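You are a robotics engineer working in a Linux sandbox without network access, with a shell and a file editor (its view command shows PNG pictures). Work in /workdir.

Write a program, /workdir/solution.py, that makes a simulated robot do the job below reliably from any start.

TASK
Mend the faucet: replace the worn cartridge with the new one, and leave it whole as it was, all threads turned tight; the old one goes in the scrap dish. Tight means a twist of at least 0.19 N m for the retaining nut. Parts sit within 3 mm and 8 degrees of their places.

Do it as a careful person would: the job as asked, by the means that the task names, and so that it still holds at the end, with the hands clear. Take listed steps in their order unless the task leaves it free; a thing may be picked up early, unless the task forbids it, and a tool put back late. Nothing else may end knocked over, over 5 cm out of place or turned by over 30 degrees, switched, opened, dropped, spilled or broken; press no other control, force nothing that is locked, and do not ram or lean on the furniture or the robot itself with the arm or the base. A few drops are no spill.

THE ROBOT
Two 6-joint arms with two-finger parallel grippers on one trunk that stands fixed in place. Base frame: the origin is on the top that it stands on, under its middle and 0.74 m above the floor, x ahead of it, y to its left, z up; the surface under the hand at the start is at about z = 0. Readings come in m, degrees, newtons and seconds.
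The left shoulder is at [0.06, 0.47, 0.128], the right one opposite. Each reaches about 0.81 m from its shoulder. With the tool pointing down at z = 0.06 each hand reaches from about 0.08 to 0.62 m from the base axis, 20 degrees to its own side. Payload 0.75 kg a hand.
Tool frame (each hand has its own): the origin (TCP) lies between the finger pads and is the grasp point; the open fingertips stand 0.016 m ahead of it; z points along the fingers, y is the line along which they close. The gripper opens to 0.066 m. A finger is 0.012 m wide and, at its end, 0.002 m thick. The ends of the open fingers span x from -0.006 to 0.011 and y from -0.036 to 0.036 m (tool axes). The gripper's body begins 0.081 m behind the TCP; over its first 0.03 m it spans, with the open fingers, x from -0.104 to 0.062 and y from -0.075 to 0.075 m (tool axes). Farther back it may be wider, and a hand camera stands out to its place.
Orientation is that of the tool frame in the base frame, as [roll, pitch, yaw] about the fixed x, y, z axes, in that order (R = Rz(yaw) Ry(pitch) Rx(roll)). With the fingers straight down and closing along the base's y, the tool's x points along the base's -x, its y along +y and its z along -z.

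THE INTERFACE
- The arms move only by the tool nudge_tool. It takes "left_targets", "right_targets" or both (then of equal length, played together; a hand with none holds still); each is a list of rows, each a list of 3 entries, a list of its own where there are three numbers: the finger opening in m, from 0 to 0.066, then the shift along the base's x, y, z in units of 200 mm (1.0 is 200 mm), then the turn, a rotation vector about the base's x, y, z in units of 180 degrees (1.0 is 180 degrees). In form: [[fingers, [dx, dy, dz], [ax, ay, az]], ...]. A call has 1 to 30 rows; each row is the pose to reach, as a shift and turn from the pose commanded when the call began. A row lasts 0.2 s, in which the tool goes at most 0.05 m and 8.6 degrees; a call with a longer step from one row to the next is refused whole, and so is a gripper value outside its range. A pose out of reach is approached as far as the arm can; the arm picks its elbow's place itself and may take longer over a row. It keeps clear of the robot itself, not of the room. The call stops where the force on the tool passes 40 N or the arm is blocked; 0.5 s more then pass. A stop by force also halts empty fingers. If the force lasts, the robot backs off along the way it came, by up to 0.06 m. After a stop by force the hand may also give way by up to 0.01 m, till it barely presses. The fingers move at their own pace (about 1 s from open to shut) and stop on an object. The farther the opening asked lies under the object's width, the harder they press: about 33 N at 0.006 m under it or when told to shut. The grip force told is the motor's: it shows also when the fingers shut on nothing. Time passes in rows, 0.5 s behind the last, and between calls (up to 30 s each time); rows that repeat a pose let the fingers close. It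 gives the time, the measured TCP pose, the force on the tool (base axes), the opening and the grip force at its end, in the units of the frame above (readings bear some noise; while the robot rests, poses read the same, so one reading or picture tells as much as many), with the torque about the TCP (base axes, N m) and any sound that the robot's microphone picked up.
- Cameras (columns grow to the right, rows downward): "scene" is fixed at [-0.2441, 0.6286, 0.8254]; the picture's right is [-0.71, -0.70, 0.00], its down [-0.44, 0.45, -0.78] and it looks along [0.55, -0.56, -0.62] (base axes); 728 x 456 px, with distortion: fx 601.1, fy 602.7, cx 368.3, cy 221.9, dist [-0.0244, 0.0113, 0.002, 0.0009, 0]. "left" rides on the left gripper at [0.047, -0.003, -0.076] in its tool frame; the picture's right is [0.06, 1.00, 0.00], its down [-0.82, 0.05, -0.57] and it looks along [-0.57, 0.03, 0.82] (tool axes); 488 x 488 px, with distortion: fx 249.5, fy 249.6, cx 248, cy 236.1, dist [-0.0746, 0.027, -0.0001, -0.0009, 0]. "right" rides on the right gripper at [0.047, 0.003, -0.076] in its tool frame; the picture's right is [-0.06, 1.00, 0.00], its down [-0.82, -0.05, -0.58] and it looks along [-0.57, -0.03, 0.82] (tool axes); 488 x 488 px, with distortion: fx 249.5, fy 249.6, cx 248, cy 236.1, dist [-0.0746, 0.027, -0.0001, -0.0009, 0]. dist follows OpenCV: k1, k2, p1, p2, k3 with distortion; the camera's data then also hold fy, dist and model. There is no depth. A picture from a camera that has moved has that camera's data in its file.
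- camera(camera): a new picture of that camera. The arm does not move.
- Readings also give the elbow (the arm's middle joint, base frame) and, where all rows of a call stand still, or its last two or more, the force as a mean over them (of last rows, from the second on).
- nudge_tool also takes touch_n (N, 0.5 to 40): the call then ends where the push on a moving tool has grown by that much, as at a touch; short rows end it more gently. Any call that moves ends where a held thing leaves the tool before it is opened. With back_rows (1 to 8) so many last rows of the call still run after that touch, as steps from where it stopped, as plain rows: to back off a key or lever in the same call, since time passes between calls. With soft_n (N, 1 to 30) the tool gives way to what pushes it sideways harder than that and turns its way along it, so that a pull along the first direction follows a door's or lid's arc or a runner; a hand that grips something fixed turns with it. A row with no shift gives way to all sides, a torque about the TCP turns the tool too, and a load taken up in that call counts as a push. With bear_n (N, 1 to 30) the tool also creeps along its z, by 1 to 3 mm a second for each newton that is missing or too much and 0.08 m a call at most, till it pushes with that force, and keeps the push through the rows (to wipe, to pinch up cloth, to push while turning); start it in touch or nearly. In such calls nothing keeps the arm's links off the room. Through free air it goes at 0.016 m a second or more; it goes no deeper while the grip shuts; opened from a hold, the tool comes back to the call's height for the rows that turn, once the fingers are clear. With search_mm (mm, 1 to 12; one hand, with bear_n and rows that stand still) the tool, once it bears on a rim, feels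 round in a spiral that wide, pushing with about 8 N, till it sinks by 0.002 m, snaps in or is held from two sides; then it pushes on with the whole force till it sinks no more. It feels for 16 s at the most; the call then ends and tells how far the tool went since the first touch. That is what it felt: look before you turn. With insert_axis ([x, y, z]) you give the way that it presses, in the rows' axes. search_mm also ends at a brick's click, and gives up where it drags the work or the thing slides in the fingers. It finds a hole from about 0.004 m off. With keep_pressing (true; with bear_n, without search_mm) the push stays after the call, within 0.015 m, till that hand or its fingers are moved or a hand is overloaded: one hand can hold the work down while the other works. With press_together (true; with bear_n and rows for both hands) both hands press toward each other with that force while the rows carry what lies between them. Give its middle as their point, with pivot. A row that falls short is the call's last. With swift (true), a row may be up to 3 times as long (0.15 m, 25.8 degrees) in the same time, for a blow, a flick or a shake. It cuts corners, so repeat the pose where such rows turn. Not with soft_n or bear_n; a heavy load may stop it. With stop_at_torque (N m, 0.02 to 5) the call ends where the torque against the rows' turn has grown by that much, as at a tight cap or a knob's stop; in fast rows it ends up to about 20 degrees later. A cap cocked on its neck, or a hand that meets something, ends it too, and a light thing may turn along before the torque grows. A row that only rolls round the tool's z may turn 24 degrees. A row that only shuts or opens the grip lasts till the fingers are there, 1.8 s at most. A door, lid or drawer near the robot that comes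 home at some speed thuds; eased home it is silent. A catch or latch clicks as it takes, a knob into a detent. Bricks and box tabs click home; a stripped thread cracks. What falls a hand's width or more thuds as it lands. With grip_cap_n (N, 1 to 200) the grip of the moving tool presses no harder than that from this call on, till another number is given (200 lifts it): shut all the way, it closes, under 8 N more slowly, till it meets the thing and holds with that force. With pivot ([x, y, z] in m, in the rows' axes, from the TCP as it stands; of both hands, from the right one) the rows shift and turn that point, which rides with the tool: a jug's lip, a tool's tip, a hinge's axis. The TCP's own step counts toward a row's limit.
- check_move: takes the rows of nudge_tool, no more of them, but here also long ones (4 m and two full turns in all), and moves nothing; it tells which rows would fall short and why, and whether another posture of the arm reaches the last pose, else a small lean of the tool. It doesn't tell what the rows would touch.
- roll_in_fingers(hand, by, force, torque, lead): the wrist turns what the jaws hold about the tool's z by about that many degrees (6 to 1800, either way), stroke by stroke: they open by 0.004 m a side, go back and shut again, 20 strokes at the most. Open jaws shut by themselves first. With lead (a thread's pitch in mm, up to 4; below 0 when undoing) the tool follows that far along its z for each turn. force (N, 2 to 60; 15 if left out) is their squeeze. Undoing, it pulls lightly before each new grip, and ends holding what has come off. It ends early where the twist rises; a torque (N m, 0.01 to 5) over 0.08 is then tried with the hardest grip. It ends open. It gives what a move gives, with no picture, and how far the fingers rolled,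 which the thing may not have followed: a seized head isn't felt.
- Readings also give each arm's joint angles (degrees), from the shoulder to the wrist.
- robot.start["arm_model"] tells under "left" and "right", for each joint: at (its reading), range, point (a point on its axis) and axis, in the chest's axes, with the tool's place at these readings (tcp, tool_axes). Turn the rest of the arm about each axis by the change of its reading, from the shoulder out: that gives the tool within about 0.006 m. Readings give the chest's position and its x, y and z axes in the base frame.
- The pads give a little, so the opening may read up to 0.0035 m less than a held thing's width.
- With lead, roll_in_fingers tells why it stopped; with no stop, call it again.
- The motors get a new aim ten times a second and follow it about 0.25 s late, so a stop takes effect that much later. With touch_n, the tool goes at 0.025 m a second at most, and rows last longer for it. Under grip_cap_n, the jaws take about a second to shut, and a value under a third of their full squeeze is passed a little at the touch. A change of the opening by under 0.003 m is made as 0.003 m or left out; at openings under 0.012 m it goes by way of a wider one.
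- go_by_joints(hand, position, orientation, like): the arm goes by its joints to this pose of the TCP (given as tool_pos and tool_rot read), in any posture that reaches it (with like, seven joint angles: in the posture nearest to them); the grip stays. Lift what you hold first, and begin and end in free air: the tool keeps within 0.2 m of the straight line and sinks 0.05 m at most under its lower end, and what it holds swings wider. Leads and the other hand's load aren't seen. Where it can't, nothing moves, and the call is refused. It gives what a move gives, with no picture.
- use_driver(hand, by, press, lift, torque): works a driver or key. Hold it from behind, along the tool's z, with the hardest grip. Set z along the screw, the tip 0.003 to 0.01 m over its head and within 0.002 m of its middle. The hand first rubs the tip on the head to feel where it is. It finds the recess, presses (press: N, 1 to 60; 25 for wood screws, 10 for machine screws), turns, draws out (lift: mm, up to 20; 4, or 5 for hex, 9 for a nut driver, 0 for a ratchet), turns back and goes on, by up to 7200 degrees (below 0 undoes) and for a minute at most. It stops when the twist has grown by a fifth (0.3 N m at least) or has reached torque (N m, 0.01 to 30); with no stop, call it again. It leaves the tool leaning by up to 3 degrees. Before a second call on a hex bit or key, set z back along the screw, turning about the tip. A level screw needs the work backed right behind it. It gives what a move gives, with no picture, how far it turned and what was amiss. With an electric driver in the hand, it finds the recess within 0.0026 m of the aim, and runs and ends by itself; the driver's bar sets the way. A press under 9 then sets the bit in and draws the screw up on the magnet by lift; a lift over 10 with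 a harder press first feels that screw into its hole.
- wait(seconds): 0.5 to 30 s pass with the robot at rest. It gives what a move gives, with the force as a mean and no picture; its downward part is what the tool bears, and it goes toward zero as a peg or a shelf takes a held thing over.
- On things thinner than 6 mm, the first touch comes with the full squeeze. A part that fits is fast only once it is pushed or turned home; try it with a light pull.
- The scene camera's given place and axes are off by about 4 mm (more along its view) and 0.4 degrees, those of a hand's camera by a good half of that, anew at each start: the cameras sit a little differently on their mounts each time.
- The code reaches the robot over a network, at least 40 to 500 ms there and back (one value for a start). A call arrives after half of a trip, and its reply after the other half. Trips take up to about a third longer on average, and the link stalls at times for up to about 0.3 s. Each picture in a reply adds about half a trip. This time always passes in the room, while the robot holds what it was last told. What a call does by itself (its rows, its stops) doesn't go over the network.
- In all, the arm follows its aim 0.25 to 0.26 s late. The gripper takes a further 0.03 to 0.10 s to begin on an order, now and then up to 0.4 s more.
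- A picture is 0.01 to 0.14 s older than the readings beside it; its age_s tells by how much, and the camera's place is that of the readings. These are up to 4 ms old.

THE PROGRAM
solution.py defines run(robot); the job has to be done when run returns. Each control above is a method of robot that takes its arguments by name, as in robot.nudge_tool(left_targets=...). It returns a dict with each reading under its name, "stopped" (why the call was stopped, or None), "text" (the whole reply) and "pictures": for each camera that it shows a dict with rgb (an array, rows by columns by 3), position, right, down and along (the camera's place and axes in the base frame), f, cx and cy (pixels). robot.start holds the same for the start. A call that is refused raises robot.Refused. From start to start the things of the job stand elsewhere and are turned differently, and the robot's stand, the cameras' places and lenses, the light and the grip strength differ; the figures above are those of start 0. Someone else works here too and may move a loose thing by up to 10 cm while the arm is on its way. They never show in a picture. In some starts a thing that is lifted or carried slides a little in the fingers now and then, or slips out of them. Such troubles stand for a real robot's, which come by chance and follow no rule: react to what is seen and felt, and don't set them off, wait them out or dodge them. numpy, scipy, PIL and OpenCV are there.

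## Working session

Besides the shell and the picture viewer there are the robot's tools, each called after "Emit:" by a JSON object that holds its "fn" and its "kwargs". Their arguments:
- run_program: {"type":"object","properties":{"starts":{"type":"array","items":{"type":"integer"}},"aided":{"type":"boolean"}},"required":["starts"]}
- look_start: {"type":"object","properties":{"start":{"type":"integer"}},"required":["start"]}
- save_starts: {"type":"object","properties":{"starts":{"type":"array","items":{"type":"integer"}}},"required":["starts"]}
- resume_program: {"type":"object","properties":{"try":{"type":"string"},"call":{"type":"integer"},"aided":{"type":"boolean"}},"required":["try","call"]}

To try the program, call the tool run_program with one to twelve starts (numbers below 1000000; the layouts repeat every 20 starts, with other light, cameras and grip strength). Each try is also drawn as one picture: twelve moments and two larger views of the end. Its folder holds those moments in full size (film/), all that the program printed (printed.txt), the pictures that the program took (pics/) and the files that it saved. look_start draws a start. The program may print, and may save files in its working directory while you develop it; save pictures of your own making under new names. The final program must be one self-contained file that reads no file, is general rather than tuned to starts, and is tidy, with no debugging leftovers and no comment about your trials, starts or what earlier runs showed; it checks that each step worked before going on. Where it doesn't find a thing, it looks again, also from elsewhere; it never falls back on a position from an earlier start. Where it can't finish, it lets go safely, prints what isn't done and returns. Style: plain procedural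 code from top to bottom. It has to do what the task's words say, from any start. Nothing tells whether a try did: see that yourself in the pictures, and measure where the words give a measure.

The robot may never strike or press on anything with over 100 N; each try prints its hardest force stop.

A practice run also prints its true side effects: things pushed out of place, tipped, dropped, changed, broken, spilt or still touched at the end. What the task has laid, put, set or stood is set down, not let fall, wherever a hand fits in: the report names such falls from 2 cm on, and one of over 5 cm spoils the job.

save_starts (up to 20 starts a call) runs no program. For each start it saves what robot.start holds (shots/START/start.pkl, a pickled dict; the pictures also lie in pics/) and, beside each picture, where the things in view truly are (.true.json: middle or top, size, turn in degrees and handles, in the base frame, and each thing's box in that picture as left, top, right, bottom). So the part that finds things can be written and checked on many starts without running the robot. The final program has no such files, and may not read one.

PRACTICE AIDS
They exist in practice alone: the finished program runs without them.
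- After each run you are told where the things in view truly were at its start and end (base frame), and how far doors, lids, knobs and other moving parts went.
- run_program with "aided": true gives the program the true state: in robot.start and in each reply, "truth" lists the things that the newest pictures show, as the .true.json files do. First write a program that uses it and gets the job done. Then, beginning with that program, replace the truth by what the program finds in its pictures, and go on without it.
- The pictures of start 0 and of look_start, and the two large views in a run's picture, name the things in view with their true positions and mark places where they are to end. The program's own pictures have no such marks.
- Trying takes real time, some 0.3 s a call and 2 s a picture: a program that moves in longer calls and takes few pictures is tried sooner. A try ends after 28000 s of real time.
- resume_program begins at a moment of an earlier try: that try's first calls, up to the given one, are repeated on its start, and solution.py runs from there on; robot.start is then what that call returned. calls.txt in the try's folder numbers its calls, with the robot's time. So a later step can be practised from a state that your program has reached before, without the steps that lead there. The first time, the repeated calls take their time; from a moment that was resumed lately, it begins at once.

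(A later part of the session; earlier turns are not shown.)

```bash
cd /workdir; cat dev/src/25_things.py dev/src/30_travel.py dev/src/35_seeing.py
```

```text
# ---------------------------------------------------------------- the things, each from the middle of its foot

# The faucet's parts from the bottom up, and the height at which each one sits.
SEATS = {"cartridge": 0.105, "ring": 0.145, "nut": 0.123, "shroud": 0.126, "handle": 0.169}
THREAD = 0.0046      # how much higher the nut sits on the start of its thread
BLOCK = 0.0305       # the height of the block that the faucet stands on
SOCKET = np.vstack([circle(0.0215, 0.128), circle(0.018, 0.128)])
NECK = np.vstack([circle(0.012, 0.0596, 32), rectangle(0.0057, 0.0037, 0.0843)])
EDGES = {
    "faucet": shifted(rectangle(0.1193, 0.0644, BLOCK, 12), -0.05, 0, 0),
    "dish": rectangle(0.0637, 0.0535, 0.027, 10),
    "card": np.vstack([stroke([-0.2115, y, z], [0.2115, y, z], 14) for y, z in [(-0.097, 0), (0.047, 0.265)]]
                      + [stroke([x, -0.097, 0], [x, 0.047, 0.265], 10) for x in (-0.2115, 0.2115)]),
    "cartridge": np.vstack([circle(0.0175, 0.0402), circle(0.0122, 0.041, 24), NECK]),
    "ring": np.vstack([circle(0.0194, 0.008), circle(0.0125, 0.0075, 32)]),
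    "nut": np.vstack([circle(0.0255, 0.0325), circle(0.0127, 0.032, 32)]),
    "shroud": np.vstack([circle(0.0295, 0.033), circle(0.0135, 0.032, 32)]),
    "handle": np.vstack([circle(0.013, 0.028), circle(0.0158, 0.0245, 16),
                         stroke([-0.0725, 0.008, 0.0358], [-0.0725, -0.008, 0.0358])]
                        + [stroke([-0.02, y, 0.0268], [-0.0725, y, 0.0358], 14) for y in (0.008, -0.008)]
                        + [shifted(circle(0.002, 0.0282, 8), 0, y, 0) for y in (0.00295, -0.00295)])}

FIXED = ("table", "robot", "walls")

# The room that things take, as upright rounded boxes: x, y, half length, half width, rounding, top.
BOXES = {
    "table": [[0, 0, 1, 1, 0, 0]],
    "robot": [[0, 0, 0, 0, 0.04, 1], [0, 0, 0, 0, 0.06, 0.1], [0.06, 0.47, 0, 0, 0.1, 0.15], [0.06, -0.47, 0, 0, 0.1, 0.15]],
    "walls": [[0.7, 0, 0.08, 1, 0, 1], [0, -0.7, 1, 0.09, 0, 1], [0, 0.7, 1, 0.09, 0, 1]],
    "faucet": [[-0.05, 0, 0.12, 0.065, 0, BLOCK], [0, 0, 0, 0, 0.027, 0.129], [-0.08, 0, 0.06, 0, 0.012, 0.125]],
    "dish": [[0.063 * s, 0, 0, 0.055, 0.003, 0.028] for s in (1, -1)] + [[0, 0.053 * s, 0.065, 0, 0.003, 0.028] for s in (1, -1)],
    "card": [[0, 0.012 * i, 0.212, 0.097 - 0.012 * i, 0, 0.0442 * (i + 1)] for i in range(6)],
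    "scrap": [[0, 0, 0, 0, 0.03, 0.09]],
    "cartridge": [[0, 0, 0, 0, 0.021, 0.04], [0, 0, 0, 0, 0.012, 0.084]],
    "ring": [[0, 0, 0, 0, 0.02, 0.008]],
    "nut": [[0, 0, 0, 0, 0.026, 0.033]],
    "shroud": [[0, 0, 0, 0, 0.03, 0.034]],
    "handle": [[0, 0, 0, 0, 0.016, 0.028], [-0.035, 0, 0, 0, 0.016, 0.034], [-0.062, 0, 0, 0, 0.016, 0.039]]}

# The room that half a hand takes, as balls in the tool frame: x, y, z, radius, share of the opening in y.
BALLS = np.array([[0.002, 0.003, 0.008, 0.009, 0.5], [0, 0.008, -0.015, 0.018, 0.5], [0, 0.012, -0.045, 0.028, 0.5],
                  [0, 0.055, -0.083, 0.025, 0], [0, 0, -0.085, 0.03, 0], [0.047, 0, -0.08, 0.016, 0],
                  [-0.06, 0, -0.12, 0.03, 0], [-0.098, 0, -0.11, 0.03, 0], [0, 0, -0.13, 0.045, 0], [0, 0, -0.19, 0.045, 0]])

# How each hand takes a part: the TCP's place behind its axis and over its foot, the fingers' lean, their
# opening before and their width after shutting, and the tool's yaws against the part's, the handiest first.
ANY_WAY = [180, 150, 210, 120, 240, 90, 270, 60, 300, 30, 330, 0]
GRIPS = {
    ("right", "handle"): dict(back=0, height=0.020, lean=0, opening=0.055, width=0.0278, yaws=[180, 0]),
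    ("right", "shroud"): dict(back=0, height=0.023, lean=0, opening=OPEN, width=0.0572, yaws=ANY_WAY),
    ("right", "nut"): dict(back=0, height=0.023, lean=0, opening=OPEN, width=0.0496, yaws=ANY_WAY),
    ("right", "ring"): dict(back=0, height=0.0178, lean=0, opening=0.06, width=0.038, yaws=ANY_WAY),
    ("right", "cartridge"): dict(back=0, height=0.080, lean=0, opening=0.04, width=0.007, yaws=[180, 0]),
    ("left", "cartridge"): dict(back=0.004, height=0.064, lean=35, opening=0.055, width=0.0226,
                                yaws=[(yaw + 210) % 360 for yaw in ANY_WAY])}


def grasps(arm, name):
    """The tool's poses in the frame of the part that it grips, the handiest first."""
    grip = GRIPS[arm["hand"], name]
    return [(down(yaw, grip["lean"]), yawed(yaw) @ [-grip["back"], 0, grip["height"]]) for yaw in grip["yaws"]]


def seat(arm, name):
    """Where a part sits on the faucet, or is to be put on it."""
    return raised(arm["things"]["faucet"], arm["stack"].get(name, SEATS[name] + THREAD * (name == "nut")))


def pose_of(arm, name):
    return seat(arm, name) if name in arm["stack"] else arm["things"][name]


def faucet_top(arm):
    """The edges that show on top of the faucet as it now stands: those of the topmost part, and all."""
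    if not arm["stack"]:
        return SOCKET, SOCKET
    name, height = list(arm["stack"].items())[-1]
    own = shifted(EDGES[name], 0, 0, height)
    return own, own if name in ("cartridge", "handle") else np.vstack([own, shifted(NECK, 0, 0, SEATS["cartridge"])])


def top_of(arm, name):
    """How high a thing reaches; for the faucet, with the parts that are on it."""
    own = pose_of(arm, name)[1][2] + max(box[5] for box in BOXES[name])
    return max([own] + [top_of(arm, part) for part in arm["stack"] if name == "faucet"])


# ---------------------------------------------------------------- keeping clear

MARGIN = 0.02


def clearance(arm, poses, skip=(), floor=-1.0, opening=None):
    """For each tool pose, the least gap from the hand and its load to what is taller than floor and isn't in skip."""
    half = BALLS[:, :3] + np.outer(BALLS[:, 4], [0, max(arm["opening"] if opening is None else opening, reading(arm, "width")), 0])
    points, balls, discs = np.vstack([half, half * [1, -1, 1]]), np.tile(BALLS[:, 3], 2), np.zeros(2 * len(half))
    if arm["held"]:
        boxes, (rot, pos) = np.array(BOXES[arm["held"]]), arm["in hand"]
        points = np.vstack([points, boxes[:, :3] @ rot.T + pos])
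        balls, discs = np.r_[balls, 0 * boxes[:, 4]], np.r_[discs, boxes[:, 4]]
    rots, places = map(np.array, zip(*poses))
    points = points @ np.swapaxes(rots, 1, 2) + places[:, None]
    least = np.ones(len(poses))
    for name in {*arm["things"], *arm["stack"]} - set(skip):
        rot, pos = pose_of(arm, name)
        local = (points - pos) @ rot
        for x, y, length, width, rounding, top in BOXES[name]:
            if top > floor:
                aside = np.linalg.norm(np.maximum(abs(local[..., :2] - [x, y]) - [length, width], 0), axis=2) - rounding - discs
                gap = np.hypot(np.maximum(aside, 0), np.maximum(local[..., 2] - top, 0)) - balls
                least = np.minimum(least, gap.min(1))
    return least


def elbow_room(q):
    """A gap that closes as the elbow swings out beside the shoulder, where a wall may be."""
    return 2 * (0.09 + 0.306 * np.sin(q[0]) * np.sin(q[1]))


def room(arm, pose, skip=(), floor=-1.0, opening=None):
    """The least gap at a tool pose; far below zero where the arm can't take it or can't rise from it."""
    if stretch(arm, *pose) > REACH:
        return -1.0
    there, above = solve(arm, pose), solve(arm, within_reach(arm, raised(pose, max(0.24 - pose[1][2], 0))))
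    if there is None or above is None:
        return -1.0
    return min(clearance(arm, [pose], skip, floor, opening)[0], elbow_room(above), 0.05 * (np.pi - abs(there[5])))


def travel(arm, pose):
    """Takes the tool to a pose: straight up, across as low as is safe, and straight down."""
    here, plans = tool(arm), []
    for height in max(here[1][2], pose[1][2]) + np.arange(0, 0.3, 0.015):
        over_here, over_there = [within_reach(arm, (rot, np.r_[pos[:2], height])) for rot, pos in (here, pose)]
        start, end = inverse(arm, over_here, joints(arm)), solve(arm, over_there)
        if height > 0.36 or start is None or end is None:
            break
        for corner in ((start + end) / 2, np.r_[start[:5], end[5]], np.r_[end[:5], start[5]]):
            path = sweep(arm, start, corner) + sweep(arm, corner, end)
            gap = min(clearance(arm, [forward(arm, q)[:2] for q in [start] + path]).min(), *map(elbow_room, path))
            plans.append((min(gap, MARGIN), -len(plans), over_here, path))
        if max(plans)[0] == MARGIN:
            break
    if not plans or max(plans)[0] <= 0.003:
        raise RuntimeError("the %s hand finds no free way" % arm["hand"])
    over_here, path = max(plans)[2:]
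    if over_here[1][2] > here[1][2] + 0.004:
        move(arm, over_here)
    play(arm, path)
    if over_here[1][2] > pose[1][2] + 0.004:
        move(arm, pose)


def roomiest(options, gap, enough, what):
    """The first option whose gap is enough, or else the one with the widest gap."""
    best, widest = None, 0.003
    for option in options:
        width = gap(option)
        if width > widest:
            best, widest = option, width
        if width >= enough:
            break
    if best is None:
        raise RuntimeError("there is no room " + what)
    return best


def bearing(arm, pos):
    """The direction from the shoulder to a place."""
    return np.degrees(np.arctan2(*(pos - arm["points"][0])[1::-1]))


def own_side(arm, x, y, z, yaw, lean):
    """A pose given for the right hand, mirrored if it is the left one's."""
    side = -np.sign(arm["points"][0][1])
    return down(side * yaw, lean), np.array([x, side * y, z])


# ---------------------------------------------------------------- keeping track of the things

HOME = (0.30, -0.42, 0.28, 0, 0)
SURVEY = [(0.28, -0.38, 0.27, -30, -10), (0.26, -0.27, 0.27, 20, 0), (0.30, -0.18, 0.27, 0, 0),
          (0.27, -0.06, 0.26, 10, 10), (0.18, -0.06, 0.26, 60, -10), (0.19, -0.14, 0.26, 90, 10),
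          (0.30, -0.10, 0.26, 140, -10), (0.34, -0.27, 0.25, 100, -15), (0.30, -0.31, 0.16, 50, 0),
          (0.26, -0.33, 0.15, -10, -5)]

# How each thing is searched for: the grid's step, the turns from its last yaw, and the score that counts as seen.
SEARCH = {"faucet": (0.008, np.arange(-180, 180, 6), 0.35), "dish": (0.008, np.arange(-90, 90, 10), 0.4),
          "card": (0.01, np.arange(-30, 31, 3), 0.25), "cartridge": (0.003, np.arange(-75, 90, 30), 0.42),
          "ring": (0.003, np.zeros(1), 0.5), "nut": (0.003, np.zeros(1), 0.5), "shroud": (0.003, np.zeros(1), 0.5),
          "handle": (0.004, np.arange(-180, 180, 8), 0.45)}


def swing(arm, pose):
    """Goes by the joints to a pose, high over everything."""
    play(arm, sweep(arm, joints(arm), solve(arm, pose)))


def survey(arm):
    """Looks over the arm's half of the table and calibrates the arm on what it sees."""
    views = []
    for place in SURVEY:
        swing(arm, own_side(arm, *place))
        views.append(look(arm))
    if calibrate(arm, views)[0] < 100:
        raise RuntimeError("the %s camera sees too little to calibrate its arm" % arm["hand"])
    for name in FIXED:
        arm["things"][name] = np.eye(3), UP * arm["table"]
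    return views


def spot(arm, views, name, near, half, yaw=-90):
    """Searches the views for a thing around a place and notes where it most likely is."""
    step, turns, _ = SEARCH[name]
    model, places = EDGES[name][::2], grid([near[0], near[1], arm["table"]], half, step)
    if name == "faucet":
        model = np.vstack([model, faucet_top(arm)[1][::6]])
    if name in SEATS:
        rot, pos = arm["things"]["faucet"]
        places[(abs((places - pos) @ rot + [0.05, 0, 0])[:, :2] < [0.12, 0.065]).all(1), 2] += BLOCK
        for other in arm["things"].keys() & {*SEATS, "scrap"} - {name}:
            places = places[np.linalg.norm(places - arm["things"][other][1], axis=1) > 0.025]
    arm["things"][name] = scan(views, model, places, step, yaw + turns)[0]


def sight(arm, name, views, spread):
    """Corrects a thing's pose from close views, its height too if there are several; tells whether it is there."""
    pose, own, model = arm["things"][name], EDGES[name], EDGES[name]
    twist = np.radians(np.ptp(SEARCH[name][1][:2])) / 2 * spread / 0.004
    if name == "faucet":
        pose = fit(views, model, pose, [spread, spread, 0, 0, 0, 5 * spread])[0][0], pose[1]
        (own, model), twist = faucet_top(arm), 0
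    pose, _ = fit(views, model, pose, [spread, spread, 0.001 * (len(views) > 1), 0, 0, twist])
    there = agreement(views, own, pose[0], pose[1][None], 0.7)[0] >= SEARCH[name][2]
    if there:
        arm["things"][name] = pose
    return there


def search(arm, name, wide):
    """Looks for a thing that isn't at its place: from several sides around it, or over the arm's half of the table."""
    (rot, place), views = arm["things"][name], []
    middle = np.array([0.3, arm["points"][0][1] / 2])
    if wide:
        viewpoints = [[own_side(arm, *viewpoint)] for viewpoint in SURVEY[:8]]
    else:
        viewpoints = [[within_reach(arm, (down(yaw), np.r_[place[:2] + share * (middle - place[:2]), 0.26]))
                       for share in np.arange(0, 1.1, 0.2)] for yaw in bearing(arm, place) + np.array([40, -30, -100])]
    for poses in viewpoints:
        travel(arm, roomiest(poses, lambda pose: room(arm, raised(pose, -0.01)), MARGIN, "to look for the " + name))
        views.append(look(arm))
    spot(arm, views, name, middle if wide else place, 0.33 if wide else 0.15, yaw_of(rot))


def visit(arm, name, viewpoint):
    """Goes to the pose that viewpoint() gives and finds the thing from there, searching where it has moved."""
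    for searches in range(3):
        if searches:
            search(arm, name, wide=searches > 1)
        travel(arm, viewpoint())
        view = look(arm)
        if sight(arm, name, [view], 0.004):
            return view
    raise RuntimeError("the %s isn't found" % name)
```

```bash
cd /workdir; cat dev/src/40_handling.py dev/src/45_nut.py dev/src/50_job.py
```

```text
# ---------------------------------------------------------------- taking and putting

# How far over its seat a part is lined up, and how far over it the part may stop and still count as on it.
ENTRY = {"cartridge": 0.028, "ring": 0.024, "nut": 0.03, "shroud": 0.035, "handle": 0.025}
SEATED = {"cartridge": 0.008, "ring": 0.008, "nut": 0.003, "shroud": 0.004, "handle": 0.008}


def grip_room(arm, name, pose, grasp):
    """The room for a grasp of a part, both at this pose and, for the right hand, on the faucet."""
    faucet, floor = ["faucet", name, *arm["stack"]], BLOCK * (pose[1][2] > arm["table"] + BLOCK / 2)
    here = room(arm, chain(pose, grasp), faucet if name in arm["stack"] else [name], floor, GRIPS[arm["hand"], name]["opening"])
    return min(here, room(arm, chain(seat(arm, name), grasp), faucet)) if arm["hand"] == "right" else here


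def room_to_take(arm, name, pose):
    return max(grip_room(arm, name, pose, grasp) for grasp in grasps(arm, name))


def grip_pose(arm, name):
    """The handiest tool pose that has room for taking a part."""
    pose = pose_of(arm, name)
    return chain(pose, roomiest(grasps(arm, name), lambda grasp: grip_room(arm, name, pose, grasp), MARGIN, "to take the " + name))


def over(arm, name, pose):
    """The pose, raised till the fingers and what they hold are well above a thing."""
    hangs = np.linalg.norm(arm["in hand"][1]) if arm["held"] else 0.016
    return within_reach(arm, raised(pose, max(top_of(arm, name) + hangs + MARGIN + 0.002 - pose[1][2], 0.03)))


def straddle(arm, name):
    """Brings the open fingers down around a part."""
    thing = "faucet" if name in arm["stack"] else name
    arm["opening"] = GRIPS[arm["hand"], name]["opening"]
    view = visit(arm, thing, lambda: over(arm, thing, grip_pose(arm, name)))
    grasp = min(grasps(arm, name), key=lambda grasp: np.linalg.norm(pose_of(arm, name)[0] @ grasp[0] - tool(arm)[0]))
    move(arm, over(arm, thing, chain(pose_of(arm, name), grasp)))
    move(arm, chain(pose_of(arm, name), grasp), step=0.008)
    if not sight(arm, thing, [view, look(arm)], 0.001):
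        raise RuntimeError("the %s isn't between the fingers" % name)
    settle(arm, chain(pose_of(arm, name), grasp))


def shut_on(arm, name):
    arm["width"] = fingers(arm, 0)
    if abs(arm["width"] - GRIPS[arm["hand"], name]["width"]) > 0.003:
        raise RuntimeError("the fingers don't shut on the " + name)


def note_grip(arm, name):
    """Notes how a part that still stands in its place sits in the shut fingers."""
    (rot, pos), pose = tool(arm), pose_of(arm, name)
    if name == "cartridge" and arm["hand"] == "right":
        pose = yawed((yaw_of(rot) - yaw_of(pose[0]) + 90) % 180 - 90) @ pose[0], pose[1]
    seen, score = fit([look(arm)], EDGES[name], pose, [0.001, 0.001, 0.001 * (name in arm["stack"]), 0, 0, 0.03 * (name == "handle")])
    arm["held"], arm["in hand"] = name, chain(undo((rot, pos)), seen if score > 0.3 else pose)
    arm["stack"].pop(name, None)
    arm["things"].pop(name, None)


def check_grip(arm, view):
    """Measures anew how the held part sits in the fingers, in which it may have slid."""
    hand, name = tool(arm), arm["held"]
    pose, score = fit([view], EDGES[name], chain(hand, arm["in hand"]), [0.002, 0.001, 0.004, 0, 0, 0.02 * (name == "handle")], hand[0])
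    if score > 0.3:
        arm["in hand"] = chain(undo(hand), pose)


def let_go(arm, opening):
    """Takes the push off the hand, then opens it."""
    arm["held"] = None
    play(arm, [joints(arm)], free=False)
    fingers(arm, opening)


def lift_clear(arm, name):
    """Rises slowly and straight till the hand and its load are above a thing."""
    move(arm, over(arm, name, tool(arm)), step=0.006)


def pick(arm, name):
    """Takes a part from the table or the faucet and lifts it."""
    on_faucet = name in arm["stack"]
    straddle(arm, name)
    if on_faucet and name == "nut":
        unscrew(arm)
    shut_on(arm, name)
    note_grip(arm, name)
    lift_clear(arm, "faucet" if on_faucet else "table")


def lower(arm, pose, press):
    """Lowers the held part toward a pose till the arm trails by press; tells how far above the pose that is."""
    goal = chain(pose, undo(arm["in hand"]))
    height = tool(arm)[1][2] - goal[1][2]
    for aim in np.linspace(height, -press - 0.001, int(height / 0.008) + 3)[1:]:
        move(arm, raised(goal, aim), step=0.003, free=False)
        height = tool(arm)[1][2] - goal[1][2]
        if height - aim > press:
            break
    return height


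def set_down(arm, pose, on="table"):
    """Stands the held part at a pose, withdraws the hand and checks that the part stands there."""
    name, goal = arm["held"], chain(pose, undo(arm["in hand"]))
    travel(arm, over(arm, on, goal))
    move(arm, raised(goal, 0.01), step=0.008)
    lower(arm, pose, 0.003)
    arm["things"][name] = pose[0], np.r_[chain(tool(arm), arm["in hand"])[1][:2], pose[1][2]]
    let_go(arm, GRIPS[arm["hand"], name]["opening"])
    lift_clear(arm, name)
    if not sight(arm, name, [look(arm)], 0.003):
        raise RuntimeError("the %s doesn't stand where it was put" % name)


def stands(arm, places, turns):
    """Poses for the held part at these places, with the tool turned by so much from the arm's direction."""
    against = yaw_of(arm["in hand"][0].T) - 180
    return [(yawed(bearing(arm, place) + by - against), place) for place in places for by in turns]


def free_places(arm):
    """Places on the table, but not in the dish or by the walls, the nearest to the hand first."""
    places, (rot, pos) = grid([0.3, 0, arm["table"]], 0.44, 0.02), arm["things"]["dish"]
    places = places[(abs(places[:, 0] - 0.3) < 0.21) & (abs((places - pos) @ rot)[:, :2] > [0.065, 0.055]).any(1)]
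    return places[np.argsort(np.linalg.norm(places - tool(arm)[1], axis=1))]


def standing_room(arm, pose):
    return room(arm, chain(pose, undo(arm["in hand"])), floor=0, opening=OPEN)


def park(arm):
    """Stands the held part on a free place of the table, on the arm's own side and well within its reach."""
    shoulder = arm["points"][0]
    places = [place for place in free_places(arm) if place[1] / shoulder[1] > 0.32 and np.linalg.norm(place - shoulder) < 0.47]
    set_down(arm, roomiest(stands(arm, places, (0, 60, -60)), lambda pose: standing_room(arm, pose), 0.03, "for the " + arm["held"]))


def peek(arm):
    """A pose from which the camera sees the faucet's top past the held part."""
    rot, pos = chain(seat(arm, arm["held"]), undo(arm["in hand"]))
    return over(arm, "faucet", (rot, pos - 0.04 * rot[:, 0]))


def mount(arm):
    """Lowers the held part onto its seat on the faucet and keeps hold of it."""
    name = arm["held"]
    check_grip(arm, visit(arm, "faucet", lambda: peek(arm)))
    goal = chain(seat(arm, name), undo(arm["in hand"]))
    move(arm, over(arm, "faucet", goal))
    move(arm, raised(goal, ENTRY[name]), step=0.006)
    settle(arm, raised(goal, ENTRY[name]), 0.0005)
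    if lower(arm, seat(arm, name), 0.005) > SEATED[name]:
        raise RuntimeError("the %s doesn't go onto its seat" % name)


# ---------------------------------------------------------------- the nut and the handle

PITCH = 0.0015
STROKE = np.radians([-35, 155])    # the wrist's roll at the ends of a stroke; growing, it tightens


def roll(arm, angle, **options):
    """Rolls the wrist alone to an angle."""
    start = joints(arm)
    count = int(abs(angle - start[5]) / np.radians(7.3)) + 1
    return play(arm, np.linspace(start, np.r_[start[:5], angle], count + 1)[1:], free=False, **options)


def stroke_nut(arm, angle, **options):
    """Turns the gripped nut and notes its new height; the circle that the TCP runs shows where its axis truly is."""
    (rot0, pos0), start, faucet = tool(arm), joints(arm)[5], arm["things"]["faucet"]
    whole = roll(arm, angle, **options)
    (rot1, pos1), turned = tool(arm), joints(arm)[5] - start
    arm["stack"]["nut"] = np.clip(arm["stack"]["nut"] - PITCH * turned / (2 * np.pi), SEATS["nut"], SEATS["nut"] + THREAD)
    if abs(reading(arm, "width") - arm["width"]) > 0.002:
        raise RuntimeError("the fingers slide on the nut")
    if abs(turned) > 2:
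        off = np.linalg.solve((rot0 - rot1)[:2, :2], (pos1 - pos0)[:2])
        arm["things"]["faucet"] = faucet[0], np.r_[pos1[:2] + rot1[:2, :2] @ off, faucet[1][2]]
    return whole


def regrip_nut(arm, angle):
    """Rolls the open fingers to an angle and shuts them on the nut."""
    let_go(arm, OPEN)
    rolled = np.r_[joints(arm)[:5], angle]
    goal = down(yaw_of(forward(arm, rolled)[0]) + 180), seat(arm, "nut")[1] + UP * GRIPS["right", "nut"]["height"]
    play(arm, sweep(arm, joints(arm), inverse(arm, goal, rolled)))
    settle(arm, goal)
    shut_on(arm, "nut")


def unscrew(arm):
    """Turns the nut back, stroke by stroke, till it is off its thread and follows a light pull."""
    for count in range(12):
        regrip_nut(arm, STROKE[1])
        whole = stroke_nut(arm, STROKE[0], **dict(stop_at_torque=0.3) if count else {})
        if not whole or arm["stack"]["nut"] > SEATS["nut"] + THREAD - 0.0002:
            start = tool(arm)
            move(arm, raised(start, 0.011), step=0.003, free=False)
            rise = tool(arm)[1][2] - start[1][2]
            move(arm, start, step=0.003, free=False)
            if rise > 0.005:
                return
    raise RuntimeError("the nut doesn't come off")


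def wring(arm, idle):
    """Turns the nut on in small steps till it resists hard or the pads slide; tells the twist that it has taken."""
    start, twist = tool(arm)[1], 0.0
    for _ in range(8):
        stroke_nut(arm, joints(arm)[5] + np.radians(4), push=5, hold=1)
        twist = max(twist, reading(arm, "moment")[2] - idle)
        if twist > 0.4 or np.linalg.norm((tool(arm)[1] - start)[:2]) > 0.0025:
            break
    return twist


def tighten(arm):
    """Screws the nut down from the start of its thread till the twist is well over the one asked for."""
    idle = [0.15]    # the wrist's own friction, which is read while the nut runs freely
    for _ in range(12):
        regrip_nut(arm, STROKE[0])
        if stroke_nut(arm, STROKE[1], push=5, stop_at_torque=0.2):
            idle.append(reading(arm, "moment")[2])
        elif joints(arm)[5] < STROKE[1] - 0.4 and wring(arm, np.median(idle)) > 0.25:
            if arm["stack"]["nut"] > SEATS["nut"] + PITCH:
                raise RuntimeError("the nut jams before it is down")
            arm["stack"]["nut"] = SEATS["nut"]
            return
    raise RuntimeError("the nut doesn't get tight")


def snap_on(arm):
    """Pushes the held handle down, harder and harder, till it is heard to snap onto the stem."""
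    q = joints(arm)
    for force in range(10, 27, 4):
        play(arm, [q] * 3, free=False, push=force, hold=2)
        if "snap" in str(arm["reply"].get("heard")):
            return
    raise RuntimeError("the handle doesn't snap on")


# ---------------------------------------------------------------- mishaps

def by_faucet(arm, place):
    return np.linalg.norm((place - arm["things"]["faucet"][1])[:2]) < 0.03


def free_hand(arm):
    """Stands what the fingers still hold on the table, or else opens them and rises; tells whether it stood something."""
    width, place = reading(arm, "width"), tool(arm)[1]
    if arm["held"] and width > 0.003 and not (width < arm["width"] - 0.003 and by_faucet(arm, place)):
        arm["width"] = width
        lift_clear(arm, "faucet" if by_faucet(arm, place) else "table")
        park(arm)
        return True
    if arm["held"]:
        arm["things"][arm["held"]] = yawed(yaw_of(tool(arm)[0] @ arm["in hand"][0])), np.r_[place[:2], arm["table"]]
    let_go(arm, OPEN)
    move(arm, raised(tool(arm), max(0.25 - place[2], 0.0)), step=0.008)
    return False


def on_faucet(arm, name):
    """Looks whether a part sits on the faucet, and notes it there if it does."""
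    arm["stack"][name] = seat(arm, name)[1][2] - arm["things"]["faucet"][1][2]
    arm["things"].pop(name, None)
    search(arm, "faucet", wide=False)
    travel(arm, over(arm, "faucet", grip_pose(arm, name)))
    if not sight(arm, "faucet", [look(arm)], 0.004):
        del arm["stack"][name]
        arm["things"][name] = arm["things"]["faucet"]
    return name in arm["stack"]


def recover(arm, name, wide):
    """After a mishap, frees the hand and finds out where the part has got to."""
    if not (free_hand(arm) or arm["hand"] == "right" and by_faucet(arm, pose_of(arm, name)[1]) and on_faucet(arm, name)):
        search(arm, name, wide)


def attempt(step, arm, name, *more):
    """Runs a step that a hand does with a part, and after a mishap runs it anew."""
    for count in range(6):
        try:
            if count:
                recover(arm, name, wide=count % 3 == 0)
            return step(arm, name, *more)
        except (RuntimeError, arm["robot"].Refused) as trouble:
            print("Mishap: %s." % trouble)
    raise RuntimeError("six tries with the %s have failed" % name)


# ---------------------------------------------------------------- the job

def take_off(arm, name):
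    pick(arm, name)
    park(arm)


def scrap(arm, name):
    """Takes the worn cartridge and stands it in the dish."""
    def stand():
        poses = stands(arm, [arm["things"]["dish"][1] + UP * 0.004], (0, 45, -45, 90, -90))
        return roomiest(poses, lambda pose: standing_room(arm, pose), MARGIN, "over the dish")

    pick(arm, name)
    visit(arm, "dish", lambda: raised(chain(stand(), undo(arm["in hand"])), 0.12))
    set_down(arm, stand(), "dish")
    if not sight(arm, "dish", [look(arm)], 0.004) or np.linalg.norm(arm["things"][name][1] - arm["things"]["dish"][1]) > 0.03:
        raise RuntimeError("the worn cartridge isn't in the dish")
    arm["things"]["scrap"] = arm["things"].pop(name)


def spot_new_cartridge(left, right):
    """The left hand looks over its side; the faucet, which both hands see, ties their frames together."""
    views, faucet = survey(left), right["things"]["faucet"]
    places = grid(np.r_[faucet[1][:2], left["table"]], 0.048, 0.008)
    left["things"]["faucet"] = scan(views, EDGES["faucet"], places, 0.008, yaw_of(faucet[0]) + np.arange(-6, 7, 3))[0]
    left["from right"] = chain(left["things"]["faucet"], undo(faucet))
    spot(left, views, "cartridge", (0.28, 0.25), 0.18)
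    right["things"]["cartridge"] = chain(undo(left["from right"]), left["things"]["cartridge"])


def hand_over(left, name, right):
    """The left hand stands the new cartridge where the right one can take it."""
    def gap(pose):
        for_right = chain(undo(left["from right"]), pose)
        if stretch(right, down(0), for_right[1] + UP * 0.08) > REACH - 0.02:
            return -1.0
        return min(standing_room(left, pose), room_to_take(right, name, for_right))

    pick(left, name)
    set_down(left, roomiest(stands(left, free_places(left), (0, 25, -25)), gap, 0.03, "to hand the cartridge over"))
    right["things"][name] = chain(undo(left["from right"]), left["things"][name])
    travel(left, own_side(left, *HOME))


def put_on(right, name, left):
    """Puts a part on the faucet, makes it fast and checks that it shows there."""
    if name == "cartridge" and room_to_take(right, name, pose_of(right, name)) <= 0.003:
        travel(right, own_side(right, *HOME))
        left["things"].update({thing: chain(left["from right"], pose) for thing, pose in right["things"].items() if thing not in FIXED})
        attempt(hand_over, left, name, right)
    pick(right, name)
    mount(right)
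    if name == "handle":
        snap_on(right)
    right["stack"][name] = SEATS[name] + THREAD * (name == "nut")
    if name == "nut":
        tighten(right)
    let_go(right, GRIPS["right", name]["opening"])
    lift_clear(right, "faucet")
    if not sight(right, "faucet", [look(right)], 0.003):
        raise RuntimeError("the %s doesn't show on the faucet" % name)


def run(robot):
    right, left = make_arm(robot, "right"), make_arm(robot, "left")
    to_do = ["take the faucet apart", "put the worn cartridge in the dish"] + ["put the %s on" % name for name in SEATS]
    try:
        swing(left, own_side(left, *HOME))
        right["stack"] = dict(SEATS)
        views = survey(right)
        spot(right, views, "faucet", (0.22, -0.07), 0.16)
        spot(right, views, "dish", (0.3, -0.33), 0.16)
        spot(right, views, "card", (0.52, -0.03), 0.16)
        for name in ("handle", "shroud", "nut", "ring"):
            attempt(take_off, right, name)
        to_do.pop(0)
        attempt(scrap, right, "cartridge")
        to_do.pop(0)
        travel(right, own_side(right, *HOME))
        spot_new_cartridge(left, right)
        for name in SEATS:
            attempt(put_on, right, name, left)
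            to_do.pop(0)
        print("The faucet is mended.")
    except (RuntimeError, robot.Refused) as trouble:
        print("Stopped, because %s. Not done: %s." % (trouble, ", ".join(to_do)))
    for arm in (left, right):
        try:
            free_hand(arm)
            travel(arm, own_side(arm, *HOME))
        except (RuntimeError, robot.Refused) as trouble:
            print("The %s hand stays where it is, because %s." % (arm["hand"], trouble))
```

```bash
cd /workdir; cat dev/harness.py; cat dev/load.py; cat dev/show.py; cat dev/lay.py; cat dev/ed.py
```

```text
"""Development: runs the source with a log of what it does."""
import sys,glob,pickle,traceback,os,time,zlib
import numpy as np, cv2
G={}
for _f in sorted(glob.glob('/workdir/dev/src/*.py')): exec(compile(open(_f).read(),_f,'exec'),G)
np.set_printoptions(precision=1,suppress=True,linewidth=220)
S=dict(n=0,depth=0,views=[],fits=[],truth={},arms={},robot=None)
STATES={}
LOG=open('log.txt','w')
def say(*a): print('%4d'%S['n'],' '*S['depth'],*a,file=LOG,flush=True)
class Spy:
    def __init__(s,robot): s._r=robot; s.start=robot.start; s.Refused=robot.Refused; s.seen(robot.start)
    def seen(s,r):
        for t in r.get('truth') or []:
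            if 'centre' not in t: continue
            old=S['truth'].get(t['name']); S['truth'][t['name']]=t
            a=[a for a in S['arms'].values() if a['held'] and a['held'] in t['name'] and a['hand']+'_tool_pos' in r and np.linalg.norm(np.subtract(r[a['hand']+'_tool_pos'],t['centre']))<0.085]
            if a:
                a=a[0]; h=a['hand']; R,p=G['forward'](a,G['inverse'](a,G['read_pose'](r,h),np.radians(r[h+'_joint angles'])[G['JOINTS']])+a['offset'])[:2]
                tl=np.degrees(np.arccos(min(1,(R@a['in hand'][0])[2,2]))); now=np.array([(p[2]-t['centre'][2])*1000,abs(t['tilt']-tl)]); last=S.get('rel')
                if tl<4 and (last is None or last[0]!=t['name'] or abs(now-last[1]).max()>2.2):
                    say('    H',t['name'],'below TCP %.1f'%now[0],'tilt',t['tilt'],'z',t['foot_top_z'][0],'w %.1f'%(1000*r[h+'_width']),'SLID' if last and last[0]==t['name'] else ''); S['rel']=t['name'],now
                continue
            if old and (np.linalg.norm(np.subtract(old['centre'],t['centre']))>0.0015 or abs(old['tilt']-t['tilt'])>1 or abs(old['yaw']-t['yaw'])>1.5):
                say('    T',t['name'],t['centre'],t['yaw'],t['tilt'],t['foot_top_z'])
    def __getattr__(s,name):
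        f=getattr(s._r,name)
        def g(**k):
            STATES[S['n']]=pickle.dumps({h:dict(a,robot=None,reply=None) for h,a in S['arms'].items()})
            r=f(**k); S['n']+=1; s.seen(r)
            if r.get('stopped'): say('    STOP',r['stopped'])
            if r.get('heard'): say('    HEARD',r['heard'])
            return r
        return g
def pose(p): return '%s y%.1f t%s'%(p[1]*1000,G['yaw_of'](p[0]),np.degrees(p[0][:2,2]))
def state(a):
    h=a['hand']; r=a['reply']
    return '%s F%s Mz %.2f w %.1f'%(pose(G['tool'](a)),np.array(r[h+'_ft_force']),r[h+'_moment'][2],r[h+'_width']*1000)
def short(x):
    if isinstance(x,str): return x
    if isinstance(x,(bool,np.bool_)): return str(x)
    if isinstance(x,(int,float)): return '%.4g'%x
    if isinstance(x,tuple) and len(x)==2 and isinstance(x[0],np.ndarray) and x[0].shape==(3,3): return pose(x)
    if isinstance(x,tuple) and all(isinstance(k,(int,float)) for k in x): return str(x)
    return ''
def wrap(name,before=False,after=True):
    if name not in G: return
    f=G[name]
    def g(*a,**k):
        head=name+'('+', '.join(filter(None,map(short,a)))+')'
        if before: say(head,a[0]['hand']); S['depth']+=1
        try: r=f(*a,**k)
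        finally: S['depth']-=before
        if after: say(head,'->',short(r),state(a[0]))
        return r
    G[name]=g
for n in 'pick park mount scrap hand_over tighten unscrew snap_on put_on search set_down survey recover stand_up take_off free_hand on_faucet'.split(): wrap(n,True,False)
for n in 'travel settle fingers lower roll lift_clear'.split(): wrap(n)
G['print']=lambda *a:(print(*a),say('!!',*a))
def _look(arm,f=G['look']):
    v=f(arm); v['k']=len(S['views']); S['views'].append(dict({k:v[k] for k in ('q','dist','lens','rot','pos')},jpg=cv2.imencode('.png',v['rgb'])[1],n=S['n'],hand=arm['hand'],tool=G['tool'](arm),held=arm['held'],inhand=arm.get('in hand'),truth=dict(S['truth']))); return v
G['look']=_look
quiet=[0]
def _fit(views,model,p,spread,*a,f=G['fit'],**k):
    r=f(views,model,p,spread,*a,**k)
    if not quiet[0]:
        say('  fit#%d v%s'%(len(S['fits']),[v['k'] for v in views]),len(model),'%.2f'%r[1],pose(r[0]),'d',(r[0][1]-p[1])*1000,'%.1f'%(G['yaw_of'](r[0][0]@p[0].T))); S['fits'].append(([v['k'] for v in views],model,p,r,spread))
    return r
G['fit']=_fit
def _sight(arm,name,views,spread,f=G['sight']):
    r=f(arm,name,views,spread); p=arm['things'][name] if r else S['fits'][-1][3][0]
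    say('  SIGHT',name,list(arm['stack'])[-1:] if name=='faucet' else '',len(views),bool(r),'%.2f'%G['agreement'](views,G['faucet_top'](arm)[0] if name=='faucet' else G['EDGES'][name],p[0],p[1][None],0.7)[0]); return r
G['sight']=_sight
def _scan(views,model,*a,f=G['scan']):
    quiet[0]=1; t=time.time(); r=f(views,model,*a); quiet[0]=0
    say('  scan#%d v%s'%(len(S['fits']),[v['k'] for v in views]),len(model),'%.2f'%r[1],pose(r[0]),'%.1fs'%(time.time()-t)); S['fits'].append(([v['k'] for v in views],model,r[0],r,None)); return r
G['scan']=_scan
def _cal(arm,views,f=G['calibrate']):
    r=f(arm,views); say('  calibrate',r,np.degrees(arm['offset']),arm['mount'][3:]*1000,'table %.1f'%(arm['table']*1000))
    for v in views: S['views'][v['k']].update(rot=v['rot'],pos=v['pos'])
    return r
G['calibrate']=_cal
def _go(arm,*a,f=G['let_go']):
    S['rel']=None; return f(arm,*a)
G['let_go']=_go
def _arm(robot,hand,f=G['make_arm']):
    S['arms'][hand]=f(robot,hand); return S['arms'][hand]
G['make_arm']=_arm
cv2.setNumThreads(1)
def _lower(arm,p,press,f=G['lower']):
    if press>0.004:
        T=S['truth']; n=[t for k,t in T.items() if arm['held'] in k and 'worn' not in k and 'old' not in k]; b=T.get('faucet body')
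        v=G['look'](arm); n=[t for k,t in T.items() if arm['held'] in k and 'worn' not in k]
        if n and b:
            n=n[0]; a=np.radians(b['yaw']); ax=np.array(b['centre'][:2])+0.05*np.array([np.cos(a),np.sin(a)]); c=np.array(n['centre'][:2])
            if arm['held']=='handle': a=np.radians(n['yaw']); c=c+0.029*np.array([np.cos(a),np.sin(a)])
            R,tp=G['tool'](arm); R=G['yawed'](b['yaw']-G['yaw_of'](arm['things']['faucet'][0]))@R; est=G['chain'](G['tool'](arm),arm['in hand'])
            say('  ENTRY',arm['held'],'v%d'%v['k'],'true off',1000*R[:2,:2].T@(c-ax),'est',1000*R[:2,:2].T@(est[1]-p[1])[:2],'inhand',1000*arm['in hand'][1],'dyaw %.1f'%((n['yaw']-b['yaw']+180)%360-180),'tilt',n['tilt'],'z %.1f est %.1f'%(1000*n['foot_top_z'][0],1000*(est[1][2]-arm['things']['faucet'][1][2])))
    return f(arm,p,press)
G['lower']=_lower
def restore(robot,run,n):
    L=pickle.load(open(glob.glob('/workdir/runs/%s*'%run)[0]+'/log.pkl','rb')); S['arms']=pickle.loads(L['states'][n]); S['n']=n
    for a in S['arms'].values(): a['robot']=robot; G['note'](a,robot.start)
    return S['arms']['right'],S['arms']['left']
def run(robot,job=None):
    t=time.time()
    try: (job or G['run'])(Spy(robot)); say('END'); [say('  F',t['name'],t['centre'],t['yaw'],t['tilt'],t['foot_top_z']) for t in S['truth'].values()]
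    except Exception as e: say(traceback.format_exc()); print('FAILED',repr(e))
    print('calls',S['n'],'real %.0f s'%(time.time()-t))
    pickle.dump(dict(views=S['views'],fits=S['fits'],states=STATES,arms={h:dict(a,robot=None,reply=None) for h,a in S['arms'].items()}),open('log.pkl','wb'))
import sys,pickle,glob,time; sys.path.insert(0,'/workdir/dev')
for _f in sorted(glob.glob('/workdir/dev/src/*.py')): exec(compile(open(_f).read(),_f,'exec'))
np.set_printoptions(precision=2,suppress=True,linewidth=200)
def gam(im,g=0.6): return (255*(im/255.)**g).astype(np.uint8)
def sheet(ims,cols,out='/workdir/v/a.png'):
    ims=list(ims)
    while len(ims)%cols: ims.append(np.zeros_like(ims[0]))
    cv2.imwrite(out,np.vstack([np.hstack(ims[k:k+cols]) for k in range(0,len(ims),cols)])[...,::-1])
def draw(view,model,pose,size=400,full=False,text=None):
    uv=project(view,model[:,:3]@pose[0].T+pose[1]); c=(uv.min(0)+uv.max(0))/2; half=max(25,0.7*np.ptp(uv,axis=0).max())
    if full: c=np.array([244,244]); half=244
    s=size/(2*half)
    im=gam(cv2.warpAffine(view['rgb'],np.array([[s,0,size/2-s*c[0]],[0,s,size/2-s*c[1]]]),(size,size),flags=cv2.INTER_CUBIC),0.7)
    for u in (uv-c)*s+size/2:
        if abs(u).max()<5000: cv2.circle(im,(int(round(u[0])),int(round(u[1]))),1,(0,255,0),-1)
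    if text: cv2.putText(im,text,(3,14),0,0.45,(255,255,0),1)
    return im
def plan(view,c,z,half=0.04,px=0.0002,rot=np.eye(3)):
    g=np.arange(-half,half,px)+px/2; X,Y=np.meshgrid(g,-g)
    uv=project(view,np.stack([X,Y,0*X],-1)@rot.T+[c[0],c[1],z]).astype(np.float32)
    return cv2.remap(view['rgb'],uv[...,0],uv[...,1],cv2.INTER_CUBIC)
from load import *
def getlog(run):
    d=glob.glob('/workdir/runs/%s*'%run)[0]; L=pickle.load(open(d+'/log.pkl','rb'))
    for v in L['views']: v['rgb']=cv2.imdecode(v['jpg'],1)
    return L
if __name__=='__main__':
    L=getlog(sys.argv[1]); ims=[]
    for a in sys.argv[3:]:
        if a[0]=='v': ims.append(cv2.putText(gam(cv2.resize(L['views'][int(a[1:])]['rgb'],(400,400),interpolation=cv2.INTER_AREA),0.7),a,(3,14),0,0.45,(255,255,0),1)); continue
        ks,model,p,r,sp=L['fits'][int(a)]
        ims.append(draw(L['views'][ks[-1]],model,r[0],text='#%s v%d %.2f'%(a,ks[-1],r[1])))
    sheet(ims,int(sys.argv[2]))
import json,glob,pickle,numpy as np,cv2
def layout(s):
    T={}
    for f in glob.glob('/workdir/shots/%d/pics/*.true.json'%s):
        for t in json.load(open(f))['things']:
            if 'centre' in t: T[t['name']]=t
    return T
if __name__=='__main__':
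    ims=[]
    for s in range(20):
        T=layout(s); im=np.full((260,390,3),255,np.uint8); P=lambda x,y:(int(195-y*380),int(240-x*380))
        st=pickle.load(open('/workdir/shots/%d/start.pkl'%s,'rb'))
        for n,t in T.items():
            a=np.radians(t['yaw']); R=np.array([[np.cos(a),-np.sin(a)],[np.sin(a),np.cos(a)]]); c=np.array([[1,1],[1,-1],[-1,-1],[-1,1]])*np.array(t['size'][:2])/2@R.T+t['centre'][:2]
            cv2.polylines(im,[np.array([P(*q) for q in c])],True,(0,0,0))
        cv2.circle(im,P(0,0),19,(90,90,90),-1)
        for h,sg in (('right',-1),('left',1)):
            cv2.circle(im,P(0.06,0.47*sg),38,(90,90,90),-1); cv2.circle(im,P(*st[h+'_tool_pos'][:2]),4,(0,160,0),-1)
        cv2.circle(im,P(0.06,-0.47),int(0.57*380),(255,0,0),1); cv2.circle(im,P(0.06,0.47),int(0.69*380),(0,0,255),1)
        cv2.putText(im,str(s),(5,16),0,0.6,(255,0,0),2); cv2.rectangle(im,(0,0),(389,259),(200,200,200)); ims.append(im)
        l=T.get('faucet leaflet'); print(s,l and (l['centre'],l['size'],l['yaw']),T['faucet body']['size'],T.get('scrap dish',{}).get('size'),np.round(st['left_tool_pos'],2),np.round(st['right_tool_pos'],2),[n for n in T if n not in('faucet leaflet','faucet body','scrap dish','new cartridge','chrome shroud','faucet handle')])
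    cv2.imwrite('/workdir/v/a.png',np.vstack([np.hstack(ims[k:k+4]) for k in range(0,20,4)]))
def sub(f,a,b):
    s=open('/workdir/dev/src/'+f).read(); assert s.count(a)==1,(f,a,s.count(a)); open('/workdir/dev/src/'+f,'w').write(s.replace(a,b))
def between(f,a,b,new):
    s=open('/workdir/dev/src/'+f).read(); i=s.index(a); j=s.index(b,i) if b else len(s); open('/workdir/dev/src/'+f,'w').write(s[:i]+new+s[j:])
B,V,T,R,S,H,N,J='10_base.py 20_vision.py 25_things.py 30_travel.py 35_seeing.py 40_handling.py 45_nut.py 50_job.py'.split()
```

```bash
cd /workdir; ls runs/031_start115; cut -c1-260 runs/031_start115/log.txt | head -120
```

```text
calls.txt
film
film.png
log.pkl
log.txt
pics
printed.txt
solution.py
   1  survey() right
  21     calibrate (839, 90) [ 0.   0.4  0.4 -3.6 -0.8 -0.7] [-2.1 -1.4 -1.4] table 0.6
  21    scan#0 v[0, 1, 2, 3, 4, 5, 6, 7, 8, 9] 43 0.25 [ 148.  -135.4    0.6] y-96.1 t[0. 0.] 10.9s
  21    scan#1 v[0, 1, 2, 3, 4, 5, 6, 7, 8, 9] 20 0.49 [ 203.5 -305.8    0.6] y-110.5 t[0. 0.] 1.7s
  21    scan#2 v[0, 1, 2, 3, 4, 5, 6, 7, 8, 9] 24 0.61 [405.3 -45.6   0.6] y-88.3 t[0. 0.] 2.2s
  21  take_off(handle) right
  21   pick(handle) right
  23    travel([ 148.  -135.4  246.6] y-96.1 t[0. 0.]) ->  [ 146.5 -133.4  245.8] y-96.2 t[-0.1  0.1] F[-1.8 -7.7 -3.7] Mz -0.07 w 55.0
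  24      fit#3 v[10] 48 1.49 [ 146.1 -135.4    0.6] y-96.9 t[0. 0.] d [-1.9  0.1  0. ] -0.8
  24      fit#4 v[10] 114 1.14 [ 147.5 -135.9    0.6] y-96.9 t[0. 0.] d [-0.5 -0.4  0. ] -0.0
  24      SIGHT faucet ['handle'] 1 True 1.14
  27      fit#5 v[10, 11] 48 1.39 [ 146.1 -135.4    0.6] y-96.9 t[0. 0.] d [-1.5  0.5  0. ] -0.0
  27      fit#6 v[10, 11] 114 1.09 [ 147.5 -135.5   -0.4] y-96.9 t[0. 0.] d [-0.   0.4 -1. ] -0.0
  27      SIGHT faucet ['handle'] 2 True 1.09
  32    settle([ 147.5 -135.5  188.6] y-96.9 t[0. 0.]) ->  [ 148.1 -134.4  190.7] y-97.3 t[0.1 0.6] F[1.9 3.3 1.5] Mz 0.05 w 55.0
  33    fingers(0) -> 0.0283 [ 148.6 -134.   190.7] y-97.4 t[0.1 0.7] F[ 1.8  4.6 -0.1] Mz 0.05 w 28.3
  34      fit#7 v[12] 114 1.11 [ 147.8 -135.4  168.2] y-96.3 t[0. 0.] d [ 0.2  0.1 -0.4] 0.6
  35        H faucet handle below TCP 2.6 tilt 0 z 0.21 w 28.3 
  35        HEARD pop
  35    lift_clear(faucet) ->  [ 148.9 -135.2  231.6] y-97.5 t[-0.   0.5] F[-1.4 -4.  -4.9] Mz -0.09 w 28.3
  35   park() right
  35    set_down([ 320.  -360.     0.6] y144.0 t[0. 0.]) right
  36         H faucet handle below TCP -1.1 tilt 1 z 0.21 w 28.3 SLID
  37     travel([ 320.8 -361.4   53.1] y142.9 t[ 0.5 -0.4]) ->  [ 320.5 -363.1   53. ] y142.5 t[ 0.3 -0.4] F[0.5 1.3 2.7] Mz -0.11 w 28.3
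  41     lower([ 320.  -360.     0.6] y144.0 t[0. 0.], 0.003) -> -0.003788 [ 322.1 -361.2   19.3] y142.9 t[ 0.8 -0.4] F[ 1.6 -0.4  3.7] Mz -0.02 w 28.3
  43     fingers(0.055) -> 0.0553 [ 323.2 -361.3   19.2] y143.1 t[ 1.  -0.4] F[-3.8 -1.9 -0.6] Mz -0.02 w 55.3
  44     lift_clear(handle) ->  [ 325.1 -361.4   78.5] y143.2 t[ 1.2 -0.6] F[ 0.3 -0.5 -4.7] Mz -0.01 w 55.3
  45       fit#8 v[13] 114 1.02 [ 320.2 -359.     0.6] y143.3 t[0. 0.] d [-1.2  0.8  0. ] -0.7
  45       SIGHT handle  1 True 1.02
  45  take_off(shroud) right
  45   pick(shroud) right
  47    travel([ 147.5 -135.5  226.6] y-96.9 t[0. 0.]) ->  [ 144.3 -134.4  226. ] y-97.0 t[-0.3  0. ] F[-2.4 -7.3 -3.7] Mz -0.06 w 66.0
  48      fit#9 v[14] 48 1.43 [ 146.2 -135.2   -0.4] y-96.8 t[0. 0.] d [-1.3  0.3  0. ] 0.1
  48      fit#10 v[14] 136 1.05 [ 147.4 -135.7   -0.4] y-96.8 t[0. 0.] d [-0.1 -0.2  0. ] -0.0
  48      SIGHT faucet ['shroud'] 1 True 0.94
  51      fit#11 v[14, 15] 48 1.16 [ 146.1 -135.4   -0.4] y-96.8 t[0. 0.] d [-1.2  0.3  0. ] 0.0
  51      fit#12 v[14, 15] 136 0.86 [ 147.5 -134.3   -2.4] y-96.8 t[0. 0.] d [ 0.1  1.4 -2. ] -0.0
  51      SIGHT faucet ['shroud'] 2 True 1.01
  52    settle([ 147.5 -134.3  146.6] y-96.8 t[0. 0.]) ->  [ 147.3 -134.1  146.4] y-96.4 t[ 0.2 -0.2] F[-1.2 -0.4  1.1] Mz -0.13 w 66.0
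  53    fingers(0) -> 0.0581 [ 147.7 -133.8  146.4] y-96.4 t[ 0.3 -0.1] F[0.2 0.9 3. ] Mz -0.10 w 58.1
  54      fit#13 v[16] 80 0.93 [ 147.1 -134.2  125.2] y-96.8 t[0. 0.] d [-0.4  0.   1.6] -0.0
  55        H chrome shroud below TCP 3.2 tilt 0 z 0.209 w 58.1 
  55    lift_clear(faucet) ->  [ 149.8 -133.3  229.2] y-96.3 t[ 0.5 -0.2] F[ 0.6 -0.4 -6.1] Mz 0.00 w 58.1
  55   park() right
  55    set_down([ 460.  -380.     0.6] y-167.7 t[0. 0.]) right
  57         H chrome shroud below TCP -0.9 tilt 2 z 0.292 w 58.1 SLID
  57         STOP stopped in row 15 (right hand): the force on the tool passed its limit at 40 N (the readings are from after the stop); the commanded pose is now the measured one
  57  !! Mishap: the right arm was stopped (stopped in row 15 (right hand): the force on the tool passed its limit at 40 N (the readings are from after the stop); the commanded pose is now the measured one).
  57  recover(shroud) right
  57   free_hand() right
  58    lift_clear(table) ->  [ 440.6 -348.3  345.9] y-161.2 t[-0.7  0.6] F[-11.6  -3.4 -10.6] Mz -0.02 w 58.1
  58    park() right
  58     set_down([ 460.  -380.     0.6] y-167.7 t[0. 0.]) right
  58  !! Mishap: the right hand finds no free way.
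  58  recover(shroud) right
  58   free_hand() right
  58  !! Mishap: a place is out of the right arm's reach.
  58  recover(shroud) right
  58   free_hand() right
  58  !! Mishap: a place is out of the right arm's reach.
  58  recover(shroud) right
  58   free_hand() right
  58  !! Mishap: a place is out of the right arm's reach.
  58  recover(shroud) right
  58   free_hand() right
  58  !! Mishap: a place is out of the right arm's reach.
  58  !! Stopped, because six tries with the shroud have failed. Not done: take the faucet apart, put the worn cartridge in the dish, put the cartridge on, put the ring on, put the nut on, put the shroud on, put the handle on.
  58  free_hand() left
  59       H chrome shroud below TCP -1.0 tilt 1 z 0.329 w 58.1 
  60   fingers(0.066) -> 0.066 [300.1 418.1 276. ] y180.0 t[-0.1 -0.1] F[-4.1 -0.1 -4.4] Mz 0.13 w 66.0
  63  travel([300. 420. 280.] y180.0 t[0. 0.]) ->  [299.2 420.1 280.2] y-180.0 t[ 0.5 -0.1] F[ 4.8 -2.9  4.4] Mz 0.14 w 66.0
  63  free_hand() right
  63  !! The right hand stays where it is, because a place is out of the right arm's reach.
  63  END
  63    F faucet body [0.145, -0.081, 0.065] -96.0 0 [0.0, 0.129]
  63    F new cartridge [0.172, 0.2, 0.042] -95.0 0 [0.0, 0.084]
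  63    F chrome shroud [0.433, -0.338, 0.347] -161.0 1 [0.329, 0.365]
  63    F faucet handle [0.343, -0.368, 0.019] 145.0 0 [0.0, 0.039]
  63    F worn cartridge [0.14, -0.131, 0.147] -96.0 0 [0.105, 0.189]
  63    F scrap dish [0.199, -0.302, 0.014] -109.0 0 [0.0, 0.028]
  63    F faucet leaflet [0.396, -0.037, 0.133] -87.0 0 [0.0, 0.265]
  63    F retaining nut [0.14, -0.131, 0.14] -96.0 0 [0.123, 0.156]
  63    F pressure ring [0.14, -0.131, 0.149] -96.0 0 [0.145, 0.153]
```

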